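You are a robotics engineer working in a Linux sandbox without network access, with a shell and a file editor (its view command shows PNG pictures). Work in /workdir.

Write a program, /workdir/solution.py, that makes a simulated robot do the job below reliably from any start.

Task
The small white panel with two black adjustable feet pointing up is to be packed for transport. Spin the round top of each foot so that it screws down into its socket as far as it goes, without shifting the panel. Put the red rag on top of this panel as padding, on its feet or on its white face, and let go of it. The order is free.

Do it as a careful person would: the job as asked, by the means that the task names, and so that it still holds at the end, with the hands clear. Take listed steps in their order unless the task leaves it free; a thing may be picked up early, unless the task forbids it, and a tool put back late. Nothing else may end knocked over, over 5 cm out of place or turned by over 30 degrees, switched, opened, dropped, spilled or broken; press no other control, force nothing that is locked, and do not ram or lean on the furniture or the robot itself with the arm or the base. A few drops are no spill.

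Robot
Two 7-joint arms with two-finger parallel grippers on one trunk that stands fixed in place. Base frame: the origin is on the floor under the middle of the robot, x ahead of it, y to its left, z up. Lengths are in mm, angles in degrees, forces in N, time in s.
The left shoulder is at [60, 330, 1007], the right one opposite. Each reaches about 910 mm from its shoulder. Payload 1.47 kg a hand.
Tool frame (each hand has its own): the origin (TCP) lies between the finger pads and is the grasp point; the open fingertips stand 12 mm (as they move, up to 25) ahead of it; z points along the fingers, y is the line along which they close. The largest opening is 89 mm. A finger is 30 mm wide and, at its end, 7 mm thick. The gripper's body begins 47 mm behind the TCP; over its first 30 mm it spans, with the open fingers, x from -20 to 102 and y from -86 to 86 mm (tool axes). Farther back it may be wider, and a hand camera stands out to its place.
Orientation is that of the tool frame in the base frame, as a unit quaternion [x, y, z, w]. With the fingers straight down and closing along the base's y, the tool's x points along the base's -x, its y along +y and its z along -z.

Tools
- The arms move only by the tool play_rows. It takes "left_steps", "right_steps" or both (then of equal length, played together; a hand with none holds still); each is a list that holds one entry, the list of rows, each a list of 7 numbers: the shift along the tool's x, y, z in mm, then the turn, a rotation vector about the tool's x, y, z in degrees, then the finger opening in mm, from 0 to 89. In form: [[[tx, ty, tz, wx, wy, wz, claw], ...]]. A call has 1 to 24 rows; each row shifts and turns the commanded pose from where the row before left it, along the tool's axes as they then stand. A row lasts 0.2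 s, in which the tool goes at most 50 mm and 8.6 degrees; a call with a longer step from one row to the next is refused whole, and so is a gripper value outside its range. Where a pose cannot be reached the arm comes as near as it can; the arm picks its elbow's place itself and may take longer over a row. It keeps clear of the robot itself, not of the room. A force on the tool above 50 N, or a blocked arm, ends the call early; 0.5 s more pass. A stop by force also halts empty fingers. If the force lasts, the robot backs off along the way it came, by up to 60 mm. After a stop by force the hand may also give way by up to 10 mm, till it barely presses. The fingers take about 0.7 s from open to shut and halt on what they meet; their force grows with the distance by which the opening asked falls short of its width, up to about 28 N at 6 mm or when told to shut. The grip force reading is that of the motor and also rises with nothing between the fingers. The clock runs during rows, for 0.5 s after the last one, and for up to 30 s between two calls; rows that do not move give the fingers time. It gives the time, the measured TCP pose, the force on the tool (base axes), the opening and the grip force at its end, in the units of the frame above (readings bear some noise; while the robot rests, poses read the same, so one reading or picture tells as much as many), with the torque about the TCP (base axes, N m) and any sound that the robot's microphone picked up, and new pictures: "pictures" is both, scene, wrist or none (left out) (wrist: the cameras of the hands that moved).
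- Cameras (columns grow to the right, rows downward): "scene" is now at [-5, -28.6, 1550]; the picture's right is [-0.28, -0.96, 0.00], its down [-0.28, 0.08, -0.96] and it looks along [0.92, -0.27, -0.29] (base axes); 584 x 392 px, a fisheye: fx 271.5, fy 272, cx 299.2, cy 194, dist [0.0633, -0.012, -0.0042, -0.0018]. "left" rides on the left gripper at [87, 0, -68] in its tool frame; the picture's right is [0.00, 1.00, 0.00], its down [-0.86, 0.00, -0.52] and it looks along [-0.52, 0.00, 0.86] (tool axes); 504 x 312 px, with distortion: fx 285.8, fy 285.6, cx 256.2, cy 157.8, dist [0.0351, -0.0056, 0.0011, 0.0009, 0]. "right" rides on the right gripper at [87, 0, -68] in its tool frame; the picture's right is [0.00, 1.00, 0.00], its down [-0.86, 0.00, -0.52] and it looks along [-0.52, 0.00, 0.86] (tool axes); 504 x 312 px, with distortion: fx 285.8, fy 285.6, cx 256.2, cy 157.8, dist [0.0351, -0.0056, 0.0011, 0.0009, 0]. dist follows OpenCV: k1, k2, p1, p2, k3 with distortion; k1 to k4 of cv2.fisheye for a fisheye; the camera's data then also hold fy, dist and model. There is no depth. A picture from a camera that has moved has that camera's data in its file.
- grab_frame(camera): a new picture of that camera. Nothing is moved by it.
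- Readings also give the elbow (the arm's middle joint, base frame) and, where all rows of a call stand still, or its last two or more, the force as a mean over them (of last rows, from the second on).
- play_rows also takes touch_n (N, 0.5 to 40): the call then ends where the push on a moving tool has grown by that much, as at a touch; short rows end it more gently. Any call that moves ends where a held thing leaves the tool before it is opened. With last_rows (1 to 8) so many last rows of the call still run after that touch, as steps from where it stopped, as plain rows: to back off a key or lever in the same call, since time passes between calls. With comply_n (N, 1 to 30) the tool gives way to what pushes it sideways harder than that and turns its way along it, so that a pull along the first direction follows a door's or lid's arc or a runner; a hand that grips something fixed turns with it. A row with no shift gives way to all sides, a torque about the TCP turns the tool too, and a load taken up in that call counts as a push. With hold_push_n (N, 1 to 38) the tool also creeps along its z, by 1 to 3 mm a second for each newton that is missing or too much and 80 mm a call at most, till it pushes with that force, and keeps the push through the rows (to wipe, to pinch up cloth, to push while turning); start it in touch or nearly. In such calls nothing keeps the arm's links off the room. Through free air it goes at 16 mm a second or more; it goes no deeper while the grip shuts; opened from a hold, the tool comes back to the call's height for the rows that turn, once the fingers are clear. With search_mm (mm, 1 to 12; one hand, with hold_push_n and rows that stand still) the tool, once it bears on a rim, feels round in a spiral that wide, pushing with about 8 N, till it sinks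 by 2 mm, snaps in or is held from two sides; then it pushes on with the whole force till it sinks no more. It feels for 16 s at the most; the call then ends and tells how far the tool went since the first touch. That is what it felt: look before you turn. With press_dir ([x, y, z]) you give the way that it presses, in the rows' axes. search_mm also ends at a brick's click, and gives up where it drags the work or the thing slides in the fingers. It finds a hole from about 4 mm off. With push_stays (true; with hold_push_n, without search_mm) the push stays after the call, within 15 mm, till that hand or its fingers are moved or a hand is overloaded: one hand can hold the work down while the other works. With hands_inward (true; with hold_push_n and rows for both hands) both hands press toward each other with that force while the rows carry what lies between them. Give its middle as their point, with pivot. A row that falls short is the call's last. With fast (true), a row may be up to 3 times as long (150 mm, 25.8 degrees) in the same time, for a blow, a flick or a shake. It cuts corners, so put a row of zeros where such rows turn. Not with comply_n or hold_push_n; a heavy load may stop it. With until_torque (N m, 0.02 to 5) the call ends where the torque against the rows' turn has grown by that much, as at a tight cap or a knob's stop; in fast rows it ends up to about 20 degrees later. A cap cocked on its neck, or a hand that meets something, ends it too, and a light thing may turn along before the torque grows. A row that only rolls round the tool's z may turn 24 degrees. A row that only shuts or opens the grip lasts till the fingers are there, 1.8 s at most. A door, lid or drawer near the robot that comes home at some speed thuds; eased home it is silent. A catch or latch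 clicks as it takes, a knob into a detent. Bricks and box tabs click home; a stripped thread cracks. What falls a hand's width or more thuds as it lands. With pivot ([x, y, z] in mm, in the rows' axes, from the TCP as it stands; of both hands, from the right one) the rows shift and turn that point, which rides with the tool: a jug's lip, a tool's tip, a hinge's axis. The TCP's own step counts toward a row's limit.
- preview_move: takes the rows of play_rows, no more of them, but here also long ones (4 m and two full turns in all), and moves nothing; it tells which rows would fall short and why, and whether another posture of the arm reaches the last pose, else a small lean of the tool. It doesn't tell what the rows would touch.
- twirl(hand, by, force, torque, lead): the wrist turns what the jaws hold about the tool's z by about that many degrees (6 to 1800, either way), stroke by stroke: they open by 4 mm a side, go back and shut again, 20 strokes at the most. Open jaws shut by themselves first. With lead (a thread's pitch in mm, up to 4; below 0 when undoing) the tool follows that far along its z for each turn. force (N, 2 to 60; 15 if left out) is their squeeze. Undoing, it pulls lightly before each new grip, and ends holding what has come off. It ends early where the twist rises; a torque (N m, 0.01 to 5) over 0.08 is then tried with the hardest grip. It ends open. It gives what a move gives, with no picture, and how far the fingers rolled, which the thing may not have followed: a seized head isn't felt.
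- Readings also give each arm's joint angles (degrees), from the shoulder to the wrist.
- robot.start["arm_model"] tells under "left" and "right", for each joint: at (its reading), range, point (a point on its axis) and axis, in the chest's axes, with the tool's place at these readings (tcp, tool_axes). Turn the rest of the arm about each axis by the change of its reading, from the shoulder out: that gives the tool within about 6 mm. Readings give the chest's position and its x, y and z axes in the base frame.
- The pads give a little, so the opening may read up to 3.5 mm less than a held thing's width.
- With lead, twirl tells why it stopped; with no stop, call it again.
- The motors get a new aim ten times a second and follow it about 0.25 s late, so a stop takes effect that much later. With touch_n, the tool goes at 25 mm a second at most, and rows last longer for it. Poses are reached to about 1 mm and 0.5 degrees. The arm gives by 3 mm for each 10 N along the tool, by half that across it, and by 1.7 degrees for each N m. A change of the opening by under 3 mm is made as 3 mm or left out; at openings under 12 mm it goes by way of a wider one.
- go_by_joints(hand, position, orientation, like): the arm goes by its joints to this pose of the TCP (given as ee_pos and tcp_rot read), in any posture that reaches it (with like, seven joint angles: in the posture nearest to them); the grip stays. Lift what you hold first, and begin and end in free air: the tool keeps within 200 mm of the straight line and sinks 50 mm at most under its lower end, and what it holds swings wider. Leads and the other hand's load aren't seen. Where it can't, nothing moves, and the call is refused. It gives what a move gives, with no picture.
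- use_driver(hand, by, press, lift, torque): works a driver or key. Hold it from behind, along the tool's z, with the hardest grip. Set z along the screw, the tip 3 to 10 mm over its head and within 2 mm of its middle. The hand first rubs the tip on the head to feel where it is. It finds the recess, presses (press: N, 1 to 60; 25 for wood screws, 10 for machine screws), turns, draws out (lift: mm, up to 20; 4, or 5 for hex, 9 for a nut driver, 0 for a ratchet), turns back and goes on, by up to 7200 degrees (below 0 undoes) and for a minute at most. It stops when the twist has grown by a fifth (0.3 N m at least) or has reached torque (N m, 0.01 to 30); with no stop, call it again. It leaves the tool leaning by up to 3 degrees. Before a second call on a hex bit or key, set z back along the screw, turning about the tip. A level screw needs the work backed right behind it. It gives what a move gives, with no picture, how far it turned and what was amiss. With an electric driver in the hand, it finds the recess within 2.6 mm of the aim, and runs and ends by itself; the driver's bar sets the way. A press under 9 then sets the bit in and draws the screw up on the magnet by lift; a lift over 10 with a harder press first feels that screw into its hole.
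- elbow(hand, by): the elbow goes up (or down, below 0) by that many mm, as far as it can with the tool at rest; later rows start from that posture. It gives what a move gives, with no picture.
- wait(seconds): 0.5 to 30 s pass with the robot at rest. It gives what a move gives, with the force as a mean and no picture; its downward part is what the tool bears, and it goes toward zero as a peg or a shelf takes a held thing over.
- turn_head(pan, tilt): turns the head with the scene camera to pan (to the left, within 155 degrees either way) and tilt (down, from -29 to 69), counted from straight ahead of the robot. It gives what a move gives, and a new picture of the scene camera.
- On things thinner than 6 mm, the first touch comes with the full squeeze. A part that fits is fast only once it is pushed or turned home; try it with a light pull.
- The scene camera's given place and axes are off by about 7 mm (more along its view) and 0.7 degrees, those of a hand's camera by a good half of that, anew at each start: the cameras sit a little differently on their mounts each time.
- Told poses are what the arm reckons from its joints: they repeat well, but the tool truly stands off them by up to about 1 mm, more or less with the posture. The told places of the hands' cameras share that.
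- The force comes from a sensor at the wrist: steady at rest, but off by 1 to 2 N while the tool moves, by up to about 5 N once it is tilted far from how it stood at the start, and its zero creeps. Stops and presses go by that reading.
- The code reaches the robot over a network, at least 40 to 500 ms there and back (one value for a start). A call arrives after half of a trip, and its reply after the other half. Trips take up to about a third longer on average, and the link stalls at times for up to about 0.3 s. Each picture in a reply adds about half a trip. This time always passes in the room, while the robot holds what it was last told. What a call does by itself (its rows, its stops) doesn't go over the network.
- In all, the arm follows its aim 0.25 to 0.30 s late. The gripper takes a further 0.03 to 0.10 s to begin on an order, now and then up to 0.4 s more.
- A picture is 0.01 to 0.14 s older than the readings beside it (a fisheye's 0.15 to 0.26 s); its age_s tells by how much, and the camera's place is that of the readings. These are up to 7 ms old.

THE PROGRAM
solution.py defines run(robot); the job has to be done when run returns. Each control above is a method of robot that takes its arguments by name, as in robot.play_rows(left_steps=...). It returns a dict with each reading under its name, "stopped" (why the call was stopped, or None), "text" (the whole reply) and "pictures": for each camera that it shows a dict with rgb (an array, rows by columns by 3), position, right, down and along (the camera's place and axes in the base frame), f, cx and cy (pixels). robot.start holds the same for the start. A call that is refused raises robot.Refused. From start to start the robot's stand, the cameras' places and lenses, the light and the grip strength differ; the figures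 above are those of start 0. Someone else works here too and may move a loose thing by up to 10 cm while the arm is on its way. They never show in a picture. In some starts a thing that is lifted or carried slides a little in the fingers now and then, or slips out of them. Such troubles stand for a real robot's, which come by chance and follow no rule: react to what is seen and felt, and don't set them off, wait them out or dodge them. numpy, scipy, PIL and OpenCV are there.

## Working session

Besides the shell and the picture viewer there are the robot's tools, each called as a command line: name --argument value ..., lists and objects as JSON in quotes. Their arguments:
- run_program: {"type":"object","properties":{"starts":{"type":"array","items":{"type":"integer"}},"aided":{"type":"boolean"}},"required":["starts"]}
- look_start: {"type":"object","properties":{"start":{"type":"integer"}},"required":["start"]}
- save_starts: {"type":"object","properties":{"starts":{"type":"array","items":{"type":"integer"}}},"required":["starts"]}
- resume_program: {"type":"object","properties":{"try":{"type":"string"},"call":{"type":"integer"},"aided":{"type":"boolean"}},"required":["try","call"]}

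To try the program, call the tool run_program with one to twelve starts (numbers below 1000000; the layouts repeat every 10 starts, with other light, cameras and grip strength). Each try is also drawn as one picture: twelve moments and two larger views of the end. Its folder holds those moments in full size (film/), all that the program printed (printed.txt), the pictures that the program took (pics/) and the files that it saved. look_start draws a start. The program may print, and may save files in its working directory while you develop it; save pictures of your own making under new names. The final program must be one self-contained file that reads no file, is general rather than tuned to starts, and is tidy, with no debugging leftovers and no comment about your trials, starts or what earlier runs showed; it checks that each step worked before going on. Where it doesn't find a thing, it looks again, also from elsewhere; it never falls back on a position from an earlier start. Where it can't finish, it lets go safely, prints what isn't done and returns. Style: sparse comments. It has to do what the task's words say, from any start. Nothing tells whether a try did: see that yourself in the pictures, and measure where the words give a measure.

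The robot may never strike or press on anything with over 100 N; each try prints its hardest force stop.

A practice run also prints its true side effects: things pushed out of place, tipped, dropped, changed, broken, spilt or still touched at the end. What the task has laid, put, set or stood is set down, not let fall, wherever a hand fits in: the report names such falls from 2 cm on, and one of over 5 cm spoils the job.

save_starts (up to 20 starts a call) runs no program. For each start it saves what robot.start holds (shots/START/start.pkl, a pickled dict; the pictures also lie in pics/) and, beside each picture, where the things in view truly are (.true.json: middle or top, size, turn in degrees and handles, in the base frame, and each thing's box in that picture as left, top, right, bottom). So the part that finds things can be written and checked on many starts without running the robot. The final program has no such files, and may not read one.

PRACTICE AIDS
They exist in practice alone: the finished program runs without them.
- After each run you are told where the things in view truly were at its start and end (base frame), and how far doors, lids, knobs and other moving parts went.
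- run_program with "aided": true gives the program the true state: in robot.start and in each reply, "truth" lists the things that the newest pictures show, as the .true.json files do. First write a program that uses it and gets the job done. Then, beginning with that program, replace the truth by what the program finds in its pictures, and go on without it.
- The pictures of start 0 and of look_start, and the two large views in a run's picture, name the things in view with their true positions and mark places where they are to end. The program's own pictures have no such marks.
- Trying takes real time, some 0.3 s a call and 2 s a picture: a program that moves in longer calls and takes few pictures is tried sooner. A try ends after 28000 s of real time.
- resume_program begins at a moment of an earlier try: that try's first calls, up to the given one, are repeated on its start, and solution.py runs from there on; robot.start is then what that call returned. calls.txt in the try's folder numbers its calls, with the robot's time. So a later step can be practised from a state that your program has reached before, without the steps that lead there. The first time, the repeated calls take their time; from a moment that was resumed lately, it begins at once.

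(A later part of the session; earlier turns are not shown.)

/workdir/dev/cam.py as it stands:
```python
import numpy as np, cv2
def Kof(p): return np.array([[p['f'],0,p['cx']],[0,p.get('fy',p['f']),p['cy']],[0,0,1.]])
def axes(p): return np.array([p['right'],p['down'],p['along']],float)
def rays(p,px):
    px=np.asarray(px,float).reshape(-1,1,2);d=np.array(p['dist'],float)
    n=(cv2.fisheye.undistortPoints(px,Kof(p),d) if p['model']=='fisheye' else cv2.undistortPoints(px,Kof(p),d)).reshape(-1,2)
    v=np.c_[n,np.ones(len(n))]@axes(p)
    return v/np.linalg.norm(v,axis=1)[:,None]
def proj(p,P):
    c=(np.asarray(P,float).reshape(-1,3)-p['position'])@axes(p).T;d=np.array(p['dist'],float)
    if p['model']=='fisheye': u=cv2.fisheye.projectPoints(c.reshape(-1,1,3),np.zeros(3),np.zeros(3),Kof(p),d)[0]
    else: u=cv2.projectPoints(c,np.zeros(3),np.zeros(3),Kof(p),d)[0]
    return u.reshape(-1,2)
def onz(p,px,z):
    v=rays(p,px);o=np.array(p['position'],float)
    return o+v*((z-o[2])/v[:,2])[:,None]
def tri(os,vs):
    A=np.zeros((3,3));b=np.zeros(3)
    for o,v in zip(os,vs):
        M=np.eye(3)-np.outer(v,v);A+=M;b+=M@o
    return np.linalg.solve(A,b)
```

View /workdir/m.png

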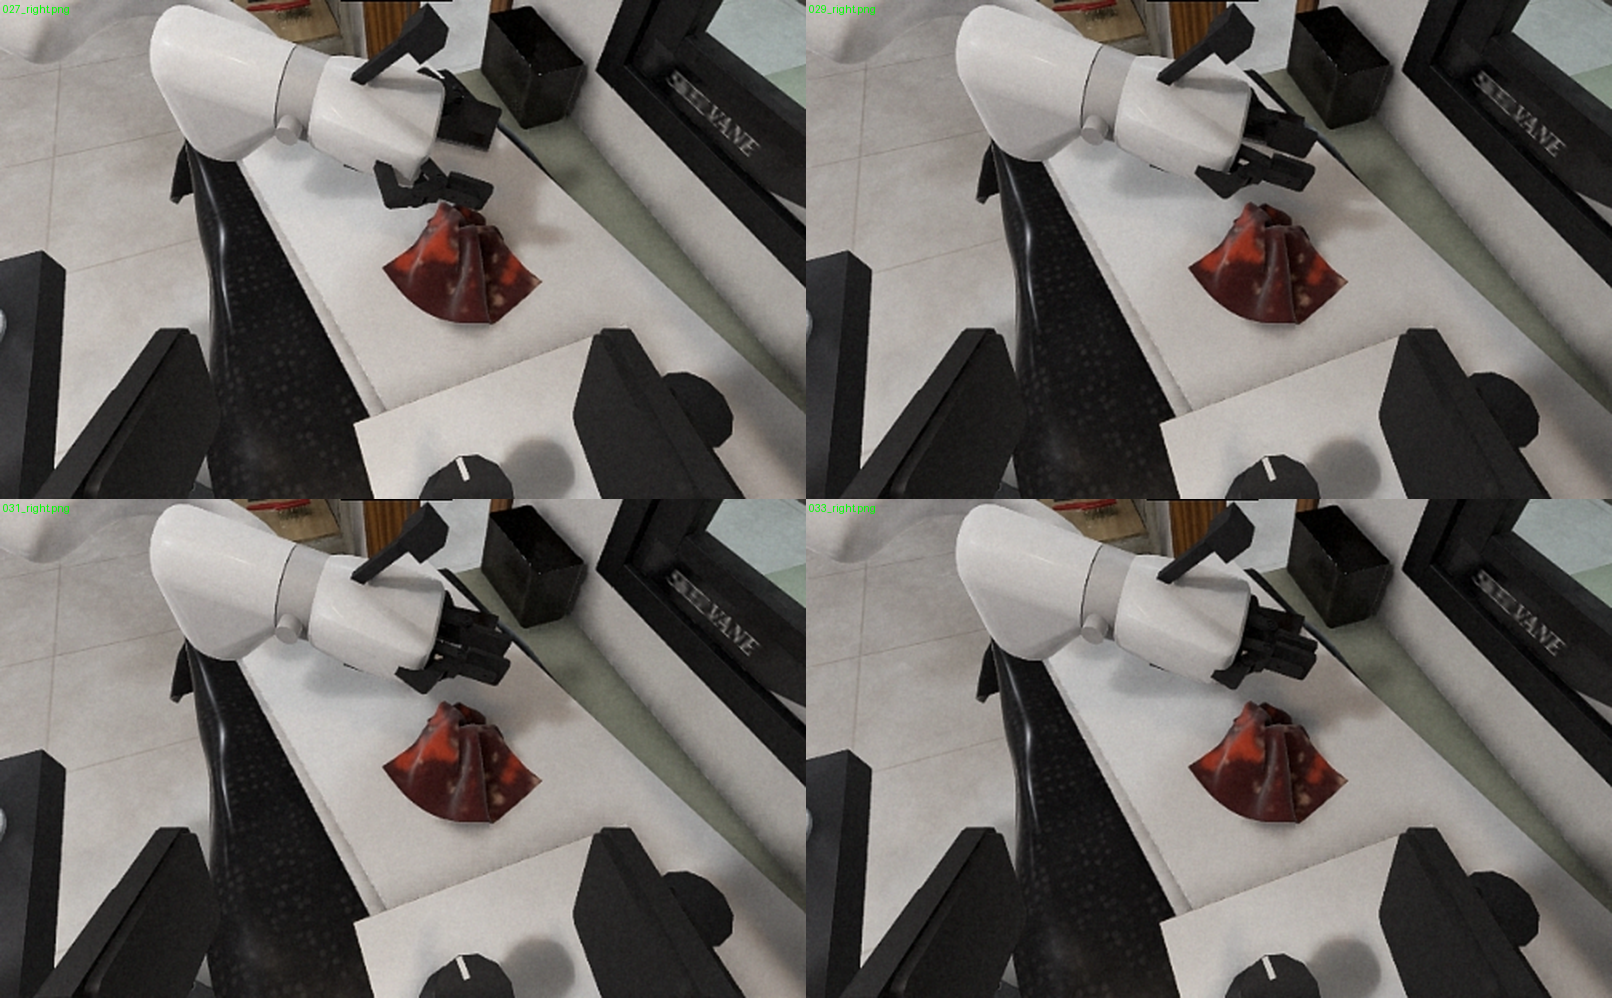

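```bash
cd /workdir/dev; python3 - <<'E'
import pickle,numpy as np,cv2
from cam import *
D=pickle.load(open('/workdir/runs/006_start0/data.pkl','rb'))
outs=[]
for tag,v,pose,_ in D:
    if not tag.startswith('grip'):continue
    p,a=pose
    zs,ys=np.meshgrid(np.arange(-190,40,0.5),np.arange(-100,100,0.5))
    P=p+zs.reshape(-1,1)*a[:,2]+ys.reshape(-1,1)*a[:,1]
    u=proj(v,P).astype(np.float32).reshape(*zs.shape,2)
    im=cv2.remap(v['rgb'],u[...,0],u[...,1],cv2.INTER_CUBIC)
    im=((im/255.)**0.6*255).astype('uint8').copy()
    for y in range(-100,100,20): cv2.line(im,(0,(y+100)*2),(459,(y+100)*2),(0,200,0),1);cv2.putText(im,str(y),(0,(y+100)*2),0,0.4,(0,0,255))
    for z in range(-180,40,20): cv2.line(im,((z+190)*2,0),((z+190)*2,399),(0,200,0),1);cv2.putText(im,str(z),((z+190)*2,10),0,0.33,(0,0,255))
    outs.append(im)
cv2.imwrite('/workdir/m.png',np.vstack([np.hstack(outs[:2]),np.hstack(outs[2:])])[...,::-1])
E
cat > vision.py <<'E'
import cv2
import numpy as np

# The foot, in mm: its round top, and the socket that it stands in.
TOP_RADIUS = 26.5
TOP_THICKNESS = 17.0
SOCKET_RADIUS = 17.5
FLANGE_RADIUS = 36.0
FOOT_HEIGHT = 105.0
UP = np.array([0.0, 0.0, 1.0])


def project(view, points):
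    """Pixel column and row of base-frame points; -1 for those that the camera faces away from."""
    axes = np.array([view["right"], view["down"], view["along"]])
    x, y, z = np.moveaxis((points - view["position"]) @ axes.T, -1, 0)
    ahead = z > 0.4 * np.hypot(x, y) + 1
    x, y = x / np.where(ahead, z, 1), y / np.where(ahead, z, 1)
    r2, k = x * x + y * y + 1e-12, view["dist"]
    if view["model"] == "fisheye":
        angle = np.arctan(np.sqrt(r2))
        gain = angle * np.polyval([*k[::-1], 1], angle ** 2) / np.sqrt(r2)
    else:
        gain = np.polyval([k[4], k[1], k[0], 1], r2)
    u, v = x * gain * view["f"] + view["cx"], y * gain * view["fy"] + view["cy"]
    return np.where(ahead, u, -1).astype(np.float32), np.where(ahead, v, -1).astype(np.float32)


def sample(view, image, points):
    """The image's values at a 2-D array of points, and which of the points are in the picture."""
    u, v = project(view, points)
    seen = (u >= 0) & (u <= image.shape[1] - 1) & (v >= 0) & (v <= image.shape[0] - 1)
    return cv2.remap(image, u, v, cv2.INTER_LINEAR, borderMode=cv2.BORDER_REPLICATE), seen


def level_grid(centre, half, cell):
    """Points of a level square round a centre."""
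    steps = np.arange(-half, half + cell / 2, cell)
    x, y = np.meshgrid(steps, steps, indexing="ij")
    return np.stack([x, y, 0 * x], axis=-1) + centre


def balanced(view):
    """The picture with its whites brought to 1."""
    rgb = cv2.GaussianBlur(view["rgb"].astype(np.float32), (0, 0), 0.7)
    grey = rgb.min(axis=2)
    low, high = np.percentile(grey, [70, 95])
    return rgb / np.median(rgb[(grey >= low) & (grey <= high)], axis=0)


def blackness(view):
    return np.clip((0.6 - balanced(view).max(axis=2)) / 0.25, 0, 1).astype(np.float32)


def redness(view):
    red, green, blue = np.moveaxis(balanced(view), -1, 0)
    excess = red - np.maximum(green, blue)
    return ((excess > 0.035 + 0.2 * red) & (green - blue < 0.3 * (red - blue))).astype(np.float32)


def spot_score(layer, radius, cell):
    """How much each place looks like the middle of a dark spot of this radius on a light ground."""
    r = np.linalg.norm(level_grid(0, cell * np.ceil((radius + 16) / cell), cell), axis=-1)
    core, ring = r < radius - 3, (r > radius + 4) & (r < radius + 16)
    return cv2.filter2D(layer, -1, (core / core.sum() - ring / ring.sum()).astype(np.float32))


def find_feet(views, centre, half, heights):
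    """The middles of the two feet's top faces, from two or more views; None if no pair shows."""
    cell = 5.0
    grid = level_grid(np.array([centre[0], centre[1], 0.0]), half, cell)
    parts = [(TOP_THICKNESS / 2, TOP_RADIUS), (FOOT_HEIGHT * 0.55, SOCKET_RADIUS), (FOOT_HEIGHT, FLANGE_RADIUS)]
    scores = np.zeros((len(views), len(heights), *grid.shape[:2]), np.float32)
    for i, view in enumerate(views):
        black = blackness(view)
        for j, height in enumerate(heights):
            for below, radius in parts:
                layer, seen = sample(view, black, grid + (height - below) * UP)
                scores[i, j] += spot_score(layer, radius, cell) * seen / len(parts)
    score = np.sort(scores, axis=0)[-2:].mean(axis=0)
    feet = []
    for _ in range(2):
        j, a, b = np.unravel_index(score.argmax(), score.shape)
        print('score',score[j,a,b].round(2),scores[:,j,a,b].round(2),end=' ')
        feet.append(grid[a, b] + heights[j] * UP)
        score[:, np.linalg.norm(grid - grid[a, b], axis=-1) < 3 * FLANGE_RADIUS] = 0
    print('third',score.max().round(2),end=' ')
    return feet


def find_top(view, guess, reach):
    """The middle of a foot's top face from a close view, sought within reach of a guess; or None."""
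    cell = 1.5
    grid = level_grid(guess, reach + 45, cell)
    layer, seen = sample(view, blackness(view), grid)
    score = spot_score(layer, TOP_RADIUS, cell) * seen * (np.linalg.norm(grid - guess, axis=-1) <= reach)
    centre = grid[np.unravel_index(score.argmax(), score.shape)]
    grey = balanced(view).mean(axis=2)
    eye = np.array(view["position"])
    radii = np.linspace(0.7, 1.3, 61) * TOP_RADIUS
    for _ in range(3):
        # The rim's side toward the camera blends into the socket, so only the rest is fitted.
        away = np.arctan2(-view["down"][1], -view["down"][0])
        angles = away + np.radians(np.arange(-112, 113, 2))
        spokes = np.column_stack([np.cos(angles), np.sin(angles), 0 * angles])
        shade, seen = sample(view, grey, centre + spokes[:, None] * radii[:, None])
        rise = shade[:, 4:] - shade[:, :-4]
        peak = rise.argmax(axis=1)
        weight = np.clip(rise - 0.4 * rise.max(axis=1, keepdims=True), 1e-9, None) * (abs(np.arange(rise.shape[1]) - peak[:, None]) < 8)
        rim = weight @ radii[2:-2] / weight.sum(axis=1)
        clear = seen.all(axis=1) & (shade[:, :8].max(axis=1) < 0.45) & (rise.max(axis=1) > 0.05)
        model = np.column_stack([spokes[:, :2], np.ones(len(angles))])
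        good = clear
        for tolerance in (3.0, 1.5, 1.0):
            if good.mean() < 0.5:
                return None
            fit = np.linalg.lstsq(model[good], rim[good], rcond=None)[0]
            good = clear & (abs(model @ fit - rim) < tolerance)
        centre = eye + (centre + [fit[0], fit[1], 0] - eye) * TOP_RADIUS / fit[2]
    print('(%.2f %.2f %.2f)'%(score.max(),good.mean(),np.std((model@fit-rim)[good])),end='')
    return centre
E
cat > t1.py <<'E'
import pickle,glob,time
from vision import *
np.set_printoptions(precision=1,suppress=True,linewidth=200)
for f in sorted(glob.glob('/workdir/runs/00[56]*/data.pkl')):
    D=pickle.load(open(f,'rb'))
    T={t['name']:t for d in D[:3] for t in d[3]}
    F=np.array(T['left adjustable foot']['centre'])+[0,0,8];G=np.array(T['right adjustable foot']['centre'])+[0,0,8]
    t=time.time()
    feet=find_feet([d[1] for d in D[:3]],(700,0),450,np.arange(850,1250,10.))
    feet.sort(key=lambda p:p[0])
    print(f[14:26],feet[0]-F,feet[1]-G,'%.1fs'%(time.time()-t))
    for name,P in (('near',F),('far',G)):
        rows=[];rhs=[]
        for tag,v,pose,_ in D:
            if tag in(name,name+'_far'):
                c=find_top(v,P+[8,-6,7],60 if tag!=name else 20)
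                print(None if c is None else c-P,end=' ')
                if tag==name and c is not None:
                    rows.append(np.c_[np.eye(3),pose[1]]);rhs.append(c)
        A=np.vstack(rows+[np.c_[np.zeros((3,3)),np.eye(3)*0.05]]);x=np.linalg.lstsq(A,np.r_[np.concatenate(rhs),0,0,0],rcond=None)[0]
        print('=> err',x[:3]-P,'e',x[3:])
E
python3 t1.py
```

```text
score 0.69 [0.3 0.7 0.7] score 0.66 [0.2 0.7 0.6] third 0.36 005_start1/d [0. 0. 2.] [ 5.  0. -1.] 0.8s
(0.77 0.92 0.28)[ 1.3 -2.2  6. ] (0.97 0.93 0.27)[ 0.5 -1.8  7.3] (0.98 0.97 0.27)[-0.1 -1.7  7.3] (0.97 0.93 0.27)[ 1.  -1.8  7.4] => err [ 0.5 -0.8  7.2] e [-0.2  1.  -0.4]
(0.78 1.00 0.27)[ 0.6 -2.4  5.9] (0.96 1.00 0.27)[-0.3 -1.8  6.7] (0.96 1.00 0.28)[ 0.3 -1.5  6.6] => err [-0.4 -0.8  6.6] e [0.1 1.  0.1]
score 0.65 [0.3 0.7 0.6] score 0.65 [0.7 0.6 0.4] third 0.36 005_start3/d [ 15.   0. -18.] [ 10.  -5. -11.] 0.8s
(0.83 0.93 0.28)[ 2.6 -5.9 -4.8] (0.95 0.94 0.27)[ 2.4 -5.4 -3.7] (0.97 0.96 0.27)[-0.3 -5.9 -3.8] (0.94 0.94 0.27)[ 4.2 -4.  -3.8] => err [ 0.4 -1.  -3.9] e [0.3 4.8 0.1]
(0.78 1.00 0.28)[ 3.1 -5.8 -4.9] (0.93 1.00 0.26)[ 1.6 -6.1 -4.5] (0.94 1.00 0.27)[ 4.3 -4.3 -4.2] => err [ 0.4 -1.6 -4.3] e [0.9 4.5 1.2]
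score 0.66 [ 0.6  0.7 -0.1] score 0.63 [-0.1  0.6  0.6] third 0.36 006_start0/d [ 0. 10. 12.] [-35. -10.  39.] 0.8s
(0.86 0.94 0.27)[2. 4. 5.] (0.97 1.00 0.30)[3.8 1.3 6.2] (0.93 0.94 0.27)[-1.1  4.5  6.1] => err [-1.4 -1.4  6.1] e [ 3.6 -3.5  3. ]
(0.79 1.00 0.29)[1.4 2.8 6.3] (0.88 1.00 0.26)[3.1 1.6 6.2] (0.94 1.00 0.28)[-0.1  4.1  5.8] => err [-1.8 -1.6  6. ] e [ 3.  -3.4  3.7]
score 0.69 [0.4 0.7 0.7] score 0.69 [0.4 0.7 0.7] third 0.36 006_start12/ [5. 0. 2.] [ 0.  5. -1.] 0.8s
(0.92 0.92 0.26)[ 1.5  3.3 -8.9] (0.89 0.96 0.27)[ 1.1  1.8 -6.3] (0.88 0.92 0.26)[-0.6  2.6 -6.3] => err [-0.5  0.7 -6.3] e [ 1.  -1.3  0.8]
(0.77 1.00 0.27)[ 3.5  3.5 -7.6] (0.96 1.00 0.26)[ 3.5  2.  -6.8] (0.95 1.00 0.27)[ 1.6  4.3 -6.4] => err [-0.5  0.6 -6.6] e [ 2.4 -1.7  3.1]
score 0.69 [ 0.7  0.7 -0. ] score 0.68 [ 0.6  0.8 -0.1] third 0.36 006_start17/ [-15.  -5.  22.] [-25.  -5.  19.] 0.9s
(0.92 0.92 0.27)[-2.3  4.5 -2.8] (0.92 0.96 0.26)[-0.9  4.  -1.2] (0.90 0.94 0.27)[-3.7  1.6 -1.1] => err [-0.3  0.4 -1.1] e [-0.9 -3.5 -0.8]
(0.77 1.00 0.27)[-0.9  5.  -2.4] (0.96 1.00 0.27)[ 0.1  4.  -2.1] (0.96 1.00 0.25)[-2.5  3.3 -1.9] => err [-0.2  0.2 -1.9] e [ 0.  -3.8  0.1]
score 0.71 [0.3 0.7 0.7] score 0.68 [0.3 0.7 0.7] third 0.38 006_start4/d [ 0. 10. 12.] [-5. 10.  9.] 1.0s
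(0.88 0.94 0.27)[1.4 5.1 2.7] (0.94 0.96 0.28)[2.3 2.4 3.5] (0.93 0.94 0.27)[-1.   3.2  3.5] => err [ 0.  -0.   3.5] e [ 1.4 -2.8  1.1]
(0.78 1.00 0.28)[1.1 5.1 3.6] (0.92 1.00 0.27)[2.1 2.8 3.4] (0.92 1.00 0.29)[0.  3.7 3.6] => err [-0.1  0.4  3.5] e [ 1.3 -2.5  1.6]
score 0.68 [0.6 0.7 0.7] score 0.66 [0.7 0.7 0.7] third 0.35 006_start5/d [0. 0. 2.] [ 0.  0. -1.] 1.1s
(0.88 0.93 0.25)[-2.4 -3.   5.2] (0.94 1.00 0.31)[-3.4 -1.6  7.2] (0.94 0.94 0.27)[-1.  -3.7  6.8] => err [-0.3 -0.5  7. ] e [-2.2  1.6 -1.8]
(0.78 1.00 0.26)[-3.2 -2.5  4.9] (0.96 1.00 0.26)[-3.6 -1.8  5.2] (0.94 1.00 0.28)[-2.1 -3.5  5.5] => err [-0.5 -0.7  5.3] e [-1.9  1.3 -2.4]
score 0.67 [0.4 0.7 0.7] score 0.67 [0.7 0.5 0.7] third 0.36 006_start8/d [5. 0. 2.] [ 5.  5. -1.] 1.1s
(0.89 0.93 0.27)[-2.7  3.9  3.1] (0.94 0.96 0.27)[-0.8  4.4  4.2] (0.92 0.94 0.26)[-5.1  2.2  4.3] => err [-1.  -0.4  4.2] e [-0.5 -4.7 -0.4]
(0.78 1.00 0.27)[-2.5  3.8  3.1] (0.97 1.00 0.26)[-1.4  4.4  3.1] (0.96 1.00 0.26)[-4.6  3.1  3.3] => err [-1.2 -0.7  3.2] e [-0.3 -5.  -0.3]
```

View /workdir/m.png

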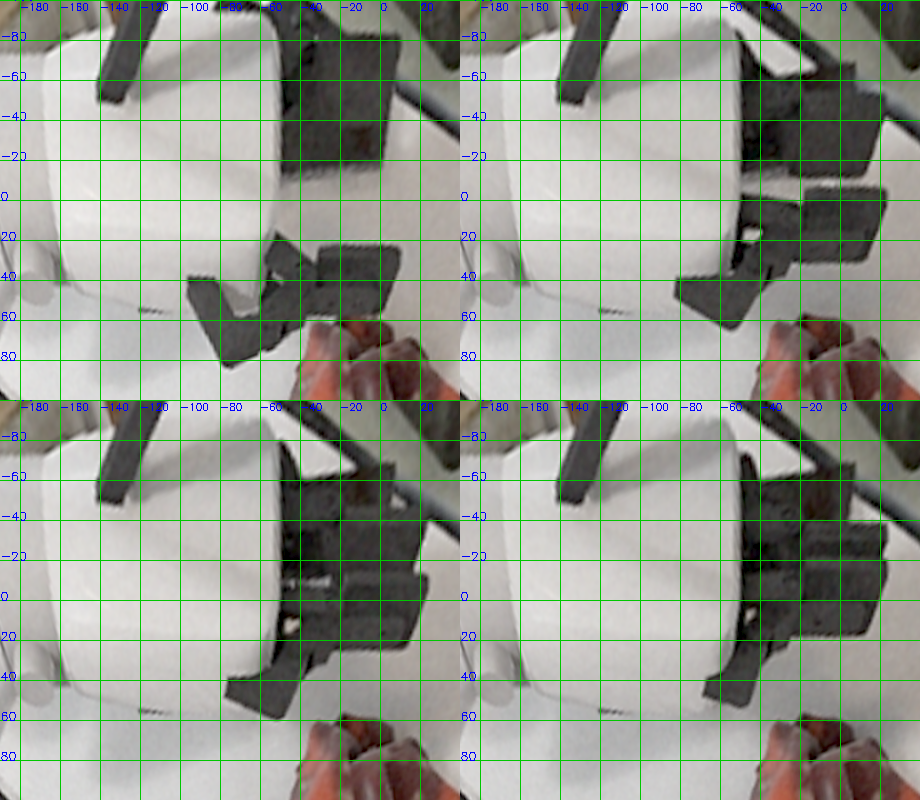

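Create /workdir/dev/main.py:
```python
"""Screw down both adjustable feet of the white panel, then lay the red rag between them.

Lengths are in mm, angles in degrees. A foot's place is the middle of its top face.
"""
import cv2
import numpy as np
from scipy.spatial.transform import Rotation

PANEL_SIZE = np.array([300.0, 200.0])
FOOT_SPACING = 170.0
FOOT_HEIGHT = 100.0
TOP_RADIUS = 26.5
TOP_THICKNESS = 17.0
SOCKET_RADIUS = 17.5
FLANGE_RADIUS = 36.0

OPEN, SHUT, RELEASE = 89.0, 0.0, 35.0
LOOK_BACK = 40.0
TURN_PER_ROW = 0.7
STOP_TORQUE = 0.1
YIELD_PER_NEWTON = 0.2
MOST_TURN = 1080.0
CARRY_HEIGHT = 100.0
RELEASE_HEIGHT = 42.0
MARGIN = 12.0
ATTEMPTS = 4
# Ways to look over the work: turn to the left, head tilt, height of the hands.
OUTLOOKS = [(0, 35, 1250), (0, 45, 1320), (25, 35, 1280), (-25, 35, 1280)]

UP = np.array([0.0, 0.0, 1.0])


class Failed(Exception):
    """A step did not work out."""


def length(vectors):
    return np.linalg.norm(vectors, axis=-1)


def bearing(vector):
    return np.degrees(np.arctan2(vector[1], vector[0]))


def attitude(yaw, pitch):
    """Tool axes as columns: fingers pitched down and closing level, camera on top."""
    yaw, pitch = np.radians([yaw, pitch])
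    z = np.array([np.cos(pitch) * np.cos(yaw), np.cos(pitch) * np.sin(yaw), -np.sin(pitch)])
    y = np.array([np.sin(yaw), -np.cos(yaw), 0.0])
    return np.column_stack([np.cross(y, z), y, z])


def level_grid(centre, half, cell):
    steps = np.arange(-half, half + cell / 2, cell)
    x, y = np.meshgrid(steps, steps, indexing="ij")
    return np.stack([x, y, 0 * x], axis=-1) + centre


# ---------------------------------------------------------------- seeing

def sample(view, image, points):
    """The image's values at a 2-D array of base-frame points, and which of them are in view."""
    axes = np.array([view["right"], view["down"], view["along"]])
    x, y, z = np.moveaxis((points - view["position"]) @ axes.T, -1, 0)
    ahead = z > 0.4 * np.hypot(x, y) + 1
    x, y = x / np.where(ahead, z, np.inf), y / np.where(ahead, z, np.inf)
    r, k = np.hypot(x, y) + 1e-9, view["dist"]
    if view["model"] == "fisheye":
        gain = np.arctan(r) * np.polyval([*k[::-1], 1], np.arctan(r) ** 2) / r
    else:
        gain = np.polyval([k[4], k[1], k[0], 1], r ** 2)
    u = (x * gain * view["f"] + view["cx"]).astype(np.float32)
    v = (y * gain * view["fy"] + view["cy"]).astype(np.float32)
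    seen = ahead & (u >= 0) & (u <= image.shape[1] - 1) & (v >= 0) & (v <= image.shape[0] - 1)
    return cv2.remap(image, u, v, cv2.INTER_LINEAR, borderMode=cv2.BORDER_REPLICATE), seen


def balanced(view):
    """The picture with its whites brought to 1."""
    rgb = cv2.GaussianBlur(view["rgb"].astype(np.float32), (0, 0), 0.7)
    grey = rgb.min(axis=2)
    low, high = np.percentile(grey, [70, 95])
    return rgb / np.median(rgb[(grey >= low) & (grey <= high)], axis=0)


def blackness(view):
    return np.clip((0.6 - balanced(view).max(axis=2)) / 0.25, 0, 1)


def redness(view):
    red, green, blue = np.moveaxis(balanced(view), -1, 0)
    strong = red - np.maximum(green, blue) > 0.03 + 0.15 * red
    return (strong & (green - blue < 0.3 * (red - blue))).astype(np.float32)


def spot_score(layer, radius, cell):
    """How much each place looks like the middle of a dark spot on a light ground."""
    r = length(level_grid(0, cell * np.ceil((radius + 16) / cell), cell))
    core, ring = r < radius - 3, (r > radius + 4) & (r < radius + 16)
    return cv2.filter2D(layer, -1, (core / core.sum() - ring / ring.sum()).astype(np.float32))


def find_feet(views, centre, half, heights):
    """The two feet, roughly, where the views agree on top, socket and flange; or None."""
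    cell = 5.0
    grid = level_grid(centre * (1 - UP), half, cell)
    parts = [(TOP_THICKNESS / 2, TOP_RADIUS), (0.6 * FOOT_HEIGHT, SOCKET_RADIUS), (FOOT_HEIGHT, FLANGE_RADIUS)]
    score = np.zeros((len(heights), *grid.shape[:2]))
    for view in views:
        black = blackness(view)
        for level, height in enumerate(heights):
            for below, radius in parts:
                layer, seen = sample(view, black, grid + (height - below) * UP)
                score[level] += spot_score(layer, radius, cell) * seen / len(parts) / len(views)
    feet = []
    for _ in range(2):
        level, i, j = np.unravel_index(score.argmax(), score.shape)
        if score[level, i, j] < 0.36:
            return None
        feet.append(grid[i, j] + heights[level] * UP)
        score[:, abs(length(grid - grid[i, j]) - FOOT_SPACING) > 25] = 0
        score[abs(heights - heights[level]) > 25] = 0
    return np.array(feet)


def find_top(view, guess, reach):
    """A foot's place and the bearing of its white tick, from a close view; or None."""
    cell = 1.5
    grid = level_grid(guess, reach + 45, cell)
    layer, seen = sample(view, blackness(view), grid)
    score = spot_score(layer, TOP_RADIUS, cell) * seen * (length(grid - guess) <= reach)
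    if score.max() < 0.5:
        return None
    centre = grid[np.unravel_index(score.argmax(), score.shape)]

    grey, eye = balanced(view).mean(axis=2), np.array(view["position"])
    offsets = np.arange(-180, 180, 2)
    angles = bearing(-np.array(view["down"])) + offsets
    spokes = np.column_stack([np.cos(np.radians(angles)), np.sin(np.radians(angles)), 0 * angles])
    circle = spokes + UP
    radii = np.linspace(0.7, 1.3, 61) * TOP_RADIUS
    far_side = abs(offsets) <= 112  # the near side of the rim blends into the flange
    for _ in range(3):
        shade, seen = sample(view, grey, centre + spokes[:, None] * radii[:, None])
        rise = shade[:, 4:] - shade[:, :-4]
        near_peak = abs(np.arange(rise.shape[1]) - rise.argmax(axis=1)[:, None]) < 8
        weight = np.maximum(rise - 0.4 * rise.max(axis=1, keepdims=True), 1e-9) * near_peak
        rim = weight @ radii[2:-2] / weight.sum(axis=1)
        usable = far_side & seen.all(axis=1) & (shade[:, :8].max(axis=1) < 0.5) & (rise.max(axis=1) > 0.04)
        good = usable
        for tolerance in (3.0, 1.5, 1.0):
            if good.sum() < 0.55 * far_side.sum():
                return None
            fit = np.linalg.lstsq(circle[good], rim[good], rcond=None)[0]
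            good = usable & (abs(circle @ fit - rim) < tolerance)
        centre = eye + (centre + fit * (1 - UP) - eye) * TOP_RADIUS / fit[2]

    inner = np.linspace(0.6, 0.85, 6) * TOP_RADIUS
    ring = sample(view, grey, centre + spokes[:, None] * inner[:, None])[0].mean(axis=1)
    contrast = ring - np.maximum(np.roll(ring, 8), np.roll(ring, -8))
    return (centre, angles[contrast.argmax()]) if contrast.max() > 0.08 else None


def find_rag(views, centre, half):
    """Points of the largest red patch at the height of centre, seen twice if views allow; or None."""
    cell = 4.0
    grid = level_grid(centre, half, cell)
    votes = sum(np.multiply(*sample(view, redness(view), grid)) > 0.5 for view in views)
    mask = (votes >= min(2, len(views))).astype(np.uint8)
    mask = cv2.morphologyEx(mask, cv2.MORPH_CLOSE, np.ones((5, 5), np.uint8))
    mask = cv2.morphologyEx(mask, cv2.MORPH_OPEN, np.ones((3, 3), np.uint8))
    count, labels, stats, _ = cv2.connectedComponentsWithStats(mask)
    areas = stats[1:, cv2.CC_STAT_AREA] * cell ** 2
    if count < 2 or areas.max() < 2500:
        return None
    return grid[labels == 1 + areas.argmax()]


# ---------------------------------------------------------------- moving

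class Arm:
    def __init__(self, robot, side):
        self.robot, self.side, self.reply = robot, side, robot.start
        self.sign = 1 if side == "left" else -1
        model = robot.start["arm_model"][side]
        joints = np.array(model["point"])
        self.shoulder = robot.start["chest position"] + joints[1] @ robot.start["chest axes"]
        self.span = length(joints[3] - joints[1]) + length(joints[5] - joints[3])
        self.wrist = model["tool_axes"] @ (joints[5] - model["tcp"])

    def read(self, name):
        return np.array(self.reply[f"{self.side}_{name}"])

    def pose(self):
        return self.read("ee_pos"), Rotation.from_quat(self.read("tcp_rot")).as_matrix()

    def picture(self):
        return self.robot.grab_frame(camera=self.side)["pictures"][self.side]

    def reaches(self, points, axes, stretch):
        """Whether the shoulder and wrist stay within that share of the arm's span."""
        x, y, z = ((self.shoulder - np.atleast_2d(points)) @ axes).T
        needed = np.hypot(z - self.wrist[2], np.hypot(x, y) - length(self.wrist[:2]))
        return needed.max() <= stretch * self.span

    def play(self, rows, **options):
        """Plays the rows; False if they were stopped."""
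        for first in range(0, len(rows), 24):
            steps = {f"{self.side}_steps": [np.array(rows[first:first + 24], float).tolist()]}
            self.reply = self.robot.play_rows(**steps, **options)
            if self.reply["stopped"]:
                return False
        return True

    def grip(self, opening):
        self.play([[0] * 6 + [opening]])

    def glide(self, position, axes, opening, step=30.0, turn=6.0, rest=0, **options):
        """A straight move, then so many rows at rest; False if it was stopped."""
        start, frame = self.pose()
        spin = Rotation.from_matrix(frame.T @ axes).as_rotvec()
        count = int(np.ceil(max(1, length(position - start) / step, np.degrees(length(spin)) / turn)))
        rows = []
        for i in range(count):
            shift = (position - start) @ frame @ Rotation.from_rotvec(spin * i / count).as_matrix()
            rows.append([*shift / count, *np.degrees(spin) / count, opening])
        return self.play(rows + [[0] * 6 + [opening]] * rest, **options)

    def move(self, position, axes, opening, **options):
        """A straight move that has to arrive."""
        if not self.glide(position, axes, opening, **options):
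            raise Failed(f"the {self.side} hand was stopped on its way")
        if length(self.pose()[0] - position) > 8:
            raise Failed(f"the {self.side} hand fell short")

    def swing(self, position, axes):
        """A move through free air into a posture with the elbow up."""
        if length(self.pose()[0] - position) < 5:
            return self.move(position, axes, OPEN)
        posture = [float(-self.sign * bearing(position - self.shoulder)), 0, 0, 110, 0, 20, 0]
        try:
            self.reply = self.robot.go_by_joints(
                hand=self.side, position=position.tolist(),
                orientation=Rotation.from_matrix(axes).as_quat().tolist(), like=posture)
        except self.robot.Refused:
            pass
        if length(self.pose()[0] - position) > 5 or self.read("gripper_width") < OPEN - 5:
            self.move(position, axes, OPEN)

    def withdraw(self, opening):
        """Lets go and backs the hand away."""
        if self.read("gripper_width") < opening - 3:
            self.grip(opening)
        position, axes = self.pose()
        self.glide(position + way_out(axes), axes, opening, step=15)


def way_out(axes):
    return 70 * UP - 70 * axes[:, 2]


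def clearance(points, axes, opening, feet):
    """The least gap between the feet and the hand, with the TCP at any of the points."""
    depths = np.array([TOP_THICKNESS / 2, 0.45 * FOOT_HEIGHT, 0.75 * FOOT_HEIGHT])
    radii = np.array([TOP_RADIUS + 2, SOCKET_RADIUS, SOCKET_RADIUS])
    balls = feet[:, None] - depths[:, None] * UP
    local = (balls - np.reshape(points, (-1, 1, 1, 3))) @ axes
    fingers, knuckles = opening / 2 + 12, 51 + 0.39 * opening
    boxes = [([-16, -fingers, -20], [16, fingers, 25]),
             ([-18, -knuckles, -95], [18, knuckles, -30]),
             ([-42, -53, -300], [42, 53, -47]),
             ([0, -25, -130], [102, 25, -47])]
    return min((length(local - np.clip(local, low, high)) - radii).min() for low, high in boxes)


# ---------------------------------------------------------------- the feet

class Turner:
    """Turns one foot clockwise, stroke by stroke, by swinging the hand round the foot's axis."""

    def __init__(self, arm, top):
        self.arm, self.top = arm, top
        self.camera_error = np.zeros(3)
        self.middle_yaw = bearing(top - arm.shoulder)
        for self.pitch, self.half in [(50, 30), (46, 30), (42, 30), (42, 25), (38, 25), (38, 20),
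                                      (34, 20), (30, 20), (30, 12), (25, 8)]:
            if arm.reaches(self.pivot(), self.axes(self.half), 0.965):
                return
        raise Failed("a foot is out of reach")

    def pivot(self):
        return self.top - TOP_THICKNESS / 2 * UP

    def axes(self, offset):
        return attitude(self.middle_yaw + offset, self.pitch)

    def measure(self, reach):
        """Updates the foot's place from the hand's camera, and gives the bearing of its tick."""
        error = self.arm.pose()[1] @ self.camera_error
        found = find_top(self.arm.picture(), self.top + error, reach)
        if found is None or abs(found[0][2] - self.top[2]) > reach:
            raise Failed("a foot is not where it was seen")
        self.top = found[0] - error
        return found[1]

    def look(self, offset):
        axes = self.axes(offset)
        self.arm.move(self.pivot() - LOOK_BACK * axes[:, 2], axes, OPEN, step=15, turn=5, rest=2)
        return self.measure(20)

    def approach(self):
        """Comes up to the foot; seen from both ends of the stroke, it shows the camera's own error."""
        axes = self.axes(0)
        self.arm.swing(self.pivot() - 140 * axes[:, 2], axes)
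        self.measure(45)
        equations, sightings = [np.hstack([np.zeros((3, 3)), 0.05 * np.eye(3)])], [np.zeros(3)]
        for offset in (0, -self.half, self.half):
            tick = self.look(offset)
            equations.append(np.hstack([np.eye(3), self.arm.pose()[1]]))
            sightings.append(self.top)
        equations, sightings = np.vstack(equations), np.concatenate(sightings)
        solution = np.linalg.lstsq(equations, sightings, rcond=None)[0]
        if abs(equations @ solution - sightings).max() > 2.5:
            raise Failed("a foot moved while it was measured")
        self.top, self.camera_error = solution[:3], solution[3:]
        return tick

    def take_hold(self):
        """Grips the top by its rim, and gives the force that the free hand read."""
        arm, axes = self.arm, self.axes(self.half)
        arm.move(self.pivot(), axes, OPEN, step=10, rest=1)
        for _ in range(3):
            arm.move(self.pivot(), axes, 2 * TOP_RADIUS + 16, rest=3)
            if length((arm.pose()[0] - self.pivot())[:2]) < 0.6:
                break
        unloaded = arm.read("contact_force")
        arm.play([[0] * 6 + [SHUT]] * 6)
        if abs(arm.read("gripper_width") - 2 * TOP_RADIUS) > 4:
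            raise Failed("the fingers did not close on a foot's top")
        return unloaded

    def twist(self, angle, per_row, torque, unloaded):
        """Turns on, giving way to any push and following the top down; True if the torque rose."""
        position, axes = self.arm.pose()
        push = self.arm.read("contact_force") - unloaded - 1.5 * UP
        goal = position + np.clip(YIELD_PER_NEWTON * push, -1.2, 1.2)
        turned = attitude(bearing(axes[:, 2]) - angle, self.pitch)
        if self.arm.glide(goal, turned, SHUT, turn=per_row, rest=3, until_torque=torque):
            return False
        if "torque" not in self.arm.reply["stopped"]:
            raise Failed("the hand was stopped while turning a foot")
        return True

    def stroke(self):
        """One slow stroke; True if it ended on the foot's stop, felt twice running."""
        unloaded = self.take_hold()
        for _ in range(10):
            ahead = bearing(self.arm.pose()[1][:, 2]) - (self.middle_yaw - self.half)
            if ahead < 2:
                return False
            piece = ahead / np.ceil(ahead / (20 * TURN_PER_ROW))
            if self.twist(piece, TURN_PER_ROW, STOP_TORQUE, unloaded):
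                if self.twist(3, TURN_PER_ROW / 3, 1.5 * STOP_TORQUE, unloaded):
                    return True
        raise Failed("a foot drags")

    def screw_down(self):
        try:
            tick, total = self.approach(), 0.0
            while total < MOST_TURN:
                seated = self.stroke()
                self.arm.grip(OPEN)
                before, tick = tick, self.look(self.half)
                turned = (before - tick + 180) % 360 - 180
                total += turned
                if seated:
                    print(f"A foot is down at its stop after {total:.0f} degrees.")
                    return
                if turned < self.half:
                    raise Failed("a foot's top did not turn with the hand")
            raise Failed("a foot came to no stop")
        finally:
            if length(self.arm.pose()[0] - self.top) < 100:
                self.arm.withdraw(OPEN)


# ---------------------------------------------------------------- the rag

def attitudes(arm, point, pitches):
    toward = bearing(point - arm.shoulder)
    return [attitude(toward + turn, pitch) for turn in (0, -10, 10, -20, 20, -30, 30, -40, 40) for pitch in pitches]


def lookout(point, axes):
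    """Where the TCP stands for its camera to face the point."""
    return point + 45 * axes[:, 0] - 170 * axes[:, 2]


def plan_picking(arm, spot, feet):
    """Tool axes and opening with which the hand reaches the spot, clear of the feet."""
    for opening in (OPEN, 60.0):
        for axes in attitudes(arm, spot, (58, 52, 46, 40, 34)):
            path = np.vstack([np.linspace(lookout(spot, axes), spot + 50 * UP, 8),
                              np.linspace(spot, spot + CARRY_HEIGHT * UP, 8)])
            if arm.reaches(path, axes, 0.98) and clearance(path, axes, opening, feet) > MARGIN:
                return axes, opening
    return None


def face_middle(feet):
    return feet.mean(axis=0) - FOOT_HEIGHT * UP


def plan_placing(arm, feet):
    """The release pose nearest the panel's middle that keeps the hand clear of the feet."""
    middle = face_middle(feet) + RELEASE_HEIGHT * UP
    for point in sorted(level_grid(middle, 56, 7).reshape(-1, 3), key=lambda p: length(p - middle)):
        for axes in attitudes(arm, point, (48, 42, 36)):
            path = np.vstack([np.linspace(point, point + (CARRY_HEIGHT - RELEASE_HEIGHT) * UP, 5),
                              np.linspace(point, point + way_out(axes), 8)])
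            if arm.reaches(path, axes, 0.975) and clearance(path, axes, RELEASE, feet) > MARGIN:
                return point, axes
    return None


def share_on_panel(points, feet):
    angle = np.radians(bearing(feet[1] - feet[0]))
    frame = np.array([[np.cos(angle), -np.sin(angle)], [np.sin(angle), np.cos(angle)]])
    return (abs((points - face_middle(feet))[:, :2] @ frame) <= PANEL_SIZE / 2).all(axis=1).mean()


def holds_rag(arm):
    """Cloth keeps the fingers apart, or shows right at their tips."""
    if arm.read("gripper_width") > 2:
        return True
    position, axes = arm.pose()
    view = arm.picture()
    return sample(view, redness(view), level_grid(position + 35 * axes[:, 2], 12, 2))[0].mean() > 0.3


def pinch_rag(arm, spot, feet):
    """Looks at the rag from above, feels down to what it lies on and gathers it in the fingers."""
    for attempt in range(4):
        plan = plan_picking(arm, spot, feet)
        if plan is None:
            raise Failed("the rag is out of reach")
        axes, opening = plan
        if attempt == 0:
            arm.swing(lookout(spot, axes), axes)
        else:
            arm.move(lookout(spot, axes), axes, OPEN)
        patch = find_rag([arm.picture()], spot, 220)
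        if patch is None:
            raise Failed("the rag is not where it was seen")
        before, spot = spot, patch.mean(axis=0)
        if length(spot - before) < 15:
            break
    else:
        raise Failed("the rag keeps moving")
    arm.move(spot + 50 * UP, axes, opening, step=25)
    patch = find_rag([arm.picture()], spot, 150)
    if patch is None or (length(patch - spot) < 35).sum() < 60:
        raise Failed("the rag is not under the hand")
    if arm.glide(spot - 70 * UP, axes, opening, step=5, touch_n=4):
        raise Failed("nothing was felt under the rag")
    # The fingertips advance as they shut, so the hand backs off meanwhile.
    closing = [[0, 0, -back, 0, 0, 0, share * opening] for back, share in ((4, 0.8), (4, 0.5), (3, 0.2))]
    arm.play(closing + [[0] * 6 + [SHUT]] * 4)
    if not holds_rag(arm):
        raise Failed("the fingers caught no cloth")


def carry_rag(arm, point, axes, feet):
    """Carries the rag low, rising over the feet only if they are in the way."""
    start, frame = arm.pose()
    for height in (CARRY_HEIGHT, CARRY_HEIGHT + 30, CARRY_HEIGHT + 60):
        level = (face_middle(feet)[2] + height) * UP
        path = np.linspace(start * (1 - UP) + level, point * (1 - UP) + level, 12)
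        if min(clearance(path, axes, 10, feet), clearance(path[:8], frame, 10, feet)) > MARGIN:
            break
    if height > CARRY_HEIGHT:
        arm.move(path[0], frame, SHUT, step=15)
    arm.glide(path[-1], axes, SHUT, step=18, turn=4)
    if not holds_rag(arm):
        raise Failed("the rag slipped out on the way")
    arm.move(point + (CARRY_HEIGHT - RELEASE_HEIGHT) * UP, axes, SHUT, step=15)


# ---------------------------------------------------------------- the job

class Job:
    def __init__(self, robot):
        self.robot = robot
        self.arms = [Arm(robot, "right"), Arm(robot, "left")]
        self.feet = None

    def nearest_first(self, point):
        return sorted(self.arms, key=lambda arm: length(point - arm.shoulder))

    def park(self, arm, turn=0, height=OUTLOOKS[0][2]):
        arm.swing(np.array([480.0, 300.0 * arm.sign, height]), attitude(turn - 27 * arm.sign, 21))

    def outlooks(self):
        """Pictures of all three cameras with the hands clear, from one outlook after another."""
        for turn, tilt, height in OUTLOOKS:
            for arm in self.arms:
                self.park(arm, turn, height)
            scene = self.robot.turn_head(pan=turn, tilt=tilt)["pictures"]["scene"]
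            yield [scene] + [arm.picture() for arm in self.arms]

    def ordered(self, feet):
        """The feet in the order that they had before; at first, the nearer one leads."""
        along = feet.mean(axis=0) * (1 - UP) if self.feet is None else self.feet[1] - self.feet[0]
        return feet[np.argsort(feet @ along)]

    def locate_feet(self):
        for views in self.outlooks():
            feet = find_feet(views, np.array([700.0, 0.0, 0.0]), 450, np.arange(820.0, 1200.0, 8.0))
            if feet is not None:
                self.feet = self.ordered(feet)
                return
        raise Failed("the panel's feet were not found")

    def follow_panel(self, views):
        """Keeps the feet's close-up places unless the panel is seen to have been moved."""
        middle = self.feet.mean(axis=0)
        feet = find_feet(views, middle, 250, middle[2] + np.arange(-8.0, 9.0, 4.0))
        if feet is not None and length((self.ordered(feet) - self.feet)[:, :2]).min() > 25:
            self.feet = self.ordered(feet)

    def locate_rag(self):
        for views in self.outlooks():
            self.follow_panel(views)
            patch = find_rag(views, face_middle(self.feet) + 12 * UP, 500)
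            if patch is not None:
                return patch
        raise Failed("the rag was not found")

    def screw_down(self, index, attempt):
        if self.feet is None or attempt > 0:
            self.locate_feet()
        turner = Turner(self.nearest_first(self.feet.mean(axis=0))[0], self.feet[index])
        turner.screw_down()
        self.feet[index] = turner.top

    def move_rag(self, spot):
        arms = [arm for arm in self.nearest_first(spot)
                if plan_picking(arm, spot, self.feet) and plan_placing(arm, self.feet)]
        if not arms:
            raise Failed("no hand reaches both the rag and the panel")
        arm = arms[0]
        watcher = self.arms[1 - self.arms.index(arm)]
        try:
            pinch_rag(arm, spot, self.feet)
            position, axes = arm.pose()
            position[2] = face_middle(self.feet)[2] + CARRY_HEIGHT
            arm.glide(position, axes, SHUT, step=15)
            if not holds_rag(arm):
                raise Failed("the rag slipped out as it was lifted")
            self.follow_panel([watcher.picture()])
            plan = plan_placing(arm, self.feet)
            if plan is None:
                raise Failed("the panel is out of reach")
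            carry_rag(arm, *plan, self.feet)
            arm.glide(*plan, SHUT, step=5, touch_n=3)
        except Failed:
            if arm.read("gripper_width") < RELEASE and holds_rag(arm):
                position, axes = arm.pose()
                arm.glide(position - 120 * UP, axes, SHUT, step=5, touch_n=3)
            raise
        finally:
            if arm.pose()[0][2] < self.feet[:, 2].max() + 50:
                arm.withdraw(max(RELEASE, min(OPEN, float(arm.read("gripper_width")))))

    def lay_rag(self, attempt):
        patch = self.locate_rag()
        if share_on_panel(patch, self.feet) < 0.9:
            self.move_rag(patch.mean(axis=0) - 12 * UP)
            if share_on_panel(self.locate_rag(), self.feet) < 0.9:
                raise Failed("the rag does not lie well on the panel")
        print("The rag lies on the panel.")

    def persist(self, step):
        """Tries a step a few times; gives why it failed, or None."""
        for attempt in range(ATTEMPTS):
            try:
                return step(attempt)
            except (Failed, self.robot.Refused) as trouble:
                reason = str(trouble)
                print(f"Attempt {attempt + 1}: {reason}.")
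        return reason


def run(robot):
    job = Job(robot)
    undone = {
        "screwing down the nearer foot": job.persist(lambda attempt: job.screw_down(0, attempt)),
        "screwing down the farther foot": job.persist(lambda attempt: job.screw_down(1, attempt)),
        "laying the rag on the panel": "the panel was not found" if job.feet is None else job.persist(job.lay_rag),
    }
    if any(undone.values()):
        undone["drawing the hands clear"] = job.persist(lambda attempt: next(job.outlooks()) and None)
    for step, reason in undone.items():
        if reason:
            print(f"Not done: {step} ({reason}).")
```

```text
New file created successfully at /workdir/dev/main.py
```

```bash
cd /workdir/dev; cat > t2.py <<'E'
import pickle,glob,time,types
import main as S
from main import *
np.set_printoptions(precision=1,suppress=True,linewidth=200)
for f in sorted(glob.glob('/workdir/runs/00[56]*/data.pkl')):
    D=pickle.load(open(f,'rb'))
    T={t['name']:t for d in D[:3] for t in d[3]}
    F=np.array(T['left adjustable foot']['centre'])+[0,0,8];G=np.array(T['right adjustable foot']['centre'])+[0,0,8]
    V=[d[1] for d in D[:3]]
    feet=find_feet(V,np.array([700.,0,0]),450,np.arange(820,1200,8.))
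    feet=feet[np.argsort(feet[:,0])]
    tf=np.array([F,G]);m=tf.mean(0)
    one=find_feet(V[1:2],m,250,m[2]+np.arange(-8.,9,4));one=one[np.argsort(one[:,0])]
    rag=find_rag(V,face_middle(tf)+8*UP,500)
    print(f[14:26],(feet-tf).ravel(),(one-tf)[:,:2].ravel(),'rag',rag.mean(0)-T['red rag']['centre'],len(rag)*16,end=' ticks ')
    for tag,v,pose,_ in D:
        for name,P in (('near',F),('far',G)):
            if tag in(name,name+'_far'):
                c=find_top(v,P+[8,-6,7],45 if tag!=name else 20)
                print(None if c is None else round(c[1]),end=' ')
    print()
    d={t[0]:t for t in D}
    if 'er' in d:
        tf=tf-[0,0,5]
        rag=find_rag([d[k][1] for k in('escene','er','el')],face_middle(tf)+12*UP,500)
        print('   end rag',rag.mean(0),len(rag)*16,share_on_panel(rag,tf))
        spot=np.array(T['red rag']['centre'])
        for k in('rag','ragdown'):
            r=find_rag([d[k][1]],spot,220);print('  ',k,r.mean(0)-spot,len(r)*16,(length(r-spot)<35).sum())
        for k in('ragshut','lift','over','after'):
            v=d[k][1];p,a=d[k][2];print('  ',k,sample(v,redness(v),level_grid(p+35*a[:,2],12,2))[0].mean(),end='')
        print()
rb=types.SimpleNamespace(start=pickle.load(open('/workdir/shots/0/start.pkl','rb')))
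L,R=Arm(rb,'left'),Arm(rb,'right')
print(L.shoulder,L.span,L.wrist)
yp=lambda a:(round(bearing(a[:,2])),round(np.degrees(np.arcsin(-a[2,2]))))
for c in([730,-140],[780,-90],[730,-90]):
    tf=np.array([[c[0]-85,c[1],1043.],[c[0]+85,c[1],1043]])
    print(c,[(t.pitch,t.half) for t in(Turner(R,x+[0,0,8]) for x in tf)])
    t=time.time();p,a=plan_placing(L,tf);print('  place',p-face_middle(tf),yp(a),time.time()-t)
    for dx,dy in((0,0),(100,0),(-100,0),(0,100),(0,-80),(70,-70),(-70,-70),(0,-140),(-40,-160),(0,-200)):
        s=np.array([c[0]+24+dx,c[1]+241+dy,943.]);r=plan_picking(L,s,tf)
        print('  ',(dx,dy),r and (yp(r[0]),r[1]),end='')
    print()
E
python3 t2.py
```

```text
005_start1/d [ 0. -5.  4.  5. -5. -7.] [ 0. -5.  0. -5.] rag [-31.4 -21.8  14.5] 15504 ticks 88 86 90 86 179 -179 181 
   end rag [789.4 -58.8 956.5] 13248 1.0
   rag [-8.6 -7.5  0. ] 16800 241
   ragdown [ 19.6 -14.6   0. ] 9120 191
   ragshut 0.5232468   lift 0.5701738   over 0.58296156   after 0.862582
005_start3/d [ 10.   0. -12.  10.   0.  -7.] [  5. -10.  -5. -15.] rag [-32.2  -7.1  14.5] 15008 ticks 90 92 90 92 179 -177 179 
   end rag [737.8 -99.8 956.5] 14112 0.9750566893424036
   rag [-5.6 -9.7  0. ] 15392 241
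   ragdown [ 20.6 -20.3   0. ] 8000 180
   ragshut 0.36752844   lift 0.41380247   over 0.46323735   after 0.8898507
006_start0/d [0. 0. 4. 0. 5. 1.] [0. 5. 0. 5.] rag [-18.6 -18.6  14.5] 16864 ticks 88 92 86 179 -179 183 
006_start12/ [ 0.  0. -4.  5.  0. -7.] [ 0.  0. -5.  0.] rag [-35.  -16.6  14.5] 15024 ticks 90 88 90 179 -179 181 
006_start17/ [0. 0. 4. 0. 5. 1.] [-10.   0. -15.   0.] rag [-29.6 -15.5  14.5] 16560 ticks 90 90 92 181 -177 183 
006_start4/d [ 0. 10.  4. -5. 15.  1.] [-5.  5. -5. 10.] rag [-34.9  -2.   14.5] 16448 ticks 90 88 90 179 -179 183 
006_start5/d [0. 0. 4. 0. 0. 1.] [ -5.  -5. -10. -10.] rag [-32.2 -15.3  14.5] 15296 ticks 90 88 88 179 -177 183 
006_start8/d [0. 0. 4. 0. 5. 1.] [-5.  0. -5.  0.] rag [-29.  -13.2  14.5] 16368 ticks 88 86 88 177 -179 183 
[  59.9  330.  1007. ] 648.7555318331478 [  53.6   53.9 -246.7]
[730, -140] [(50, 30), (50, 30)]
  place [ 0. 42. 42.] (-73, 36) 0.2928614616394043
   (0, 0) ((-18, 58), 89.0)   (100, 0) ((-16, 46), 89.0)   (-100, 0) ((-21, 58), 89.0)   (0, 100) ((-11, 58), 89.0)   (0, -80) ((-24, 58), 89.0)   (70, -70) ((-21, 46), 89.0)   (-70, -70) ((-26, 58), 89.0)   (0, -140) ((-28, 58), 89.0)   (-40, -160) ((-61, 52), 89.0)   (0, -200) None
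[780, -90] [(50, 30), (38, 20)]
  place [14. 42. 42.] (-57, 36) 0.3044590950012207
   (0, 0) ((-14, 58), 89.0)   (100, 0) ((-12, 34), 89.0)   (-100, 0) ((-16, 58), 89.0)   (0, 100) ((-6, 58), 89.0)   (0, -80) ((-19, 58), 89.0)   (70, -70) ((-17, 40), 89.0)   (-70, -70) ((-20, 58), 89.0)   (0, -140) ((-23, 52), 89.0)   (-40, -160) ((-56, 40), 89.0)   (0, -200) None
[730, -90] [(50, 30), (50, 30)]
  place [ 7. 42. 42.] (-69, 36) 0.35966968536376953
   (0, 0) ((-14, 58), 89.0)   (100, 0) ((-13, 52), 89.0)   (-100, 0) ((-17, 58), 89.0)   (0, 100) ((-6, 58), 89.0)   (0, -80) ((-20, 58), 89.0)   (70, -70) ((-18, 52), 89.0)   (-70, -70) ((-22, 58), 89.0)   (0, -140) ((-25, 58), 89.0)   (-40, -160) ((-57, 46), 89.0)   (0, -200) None
```

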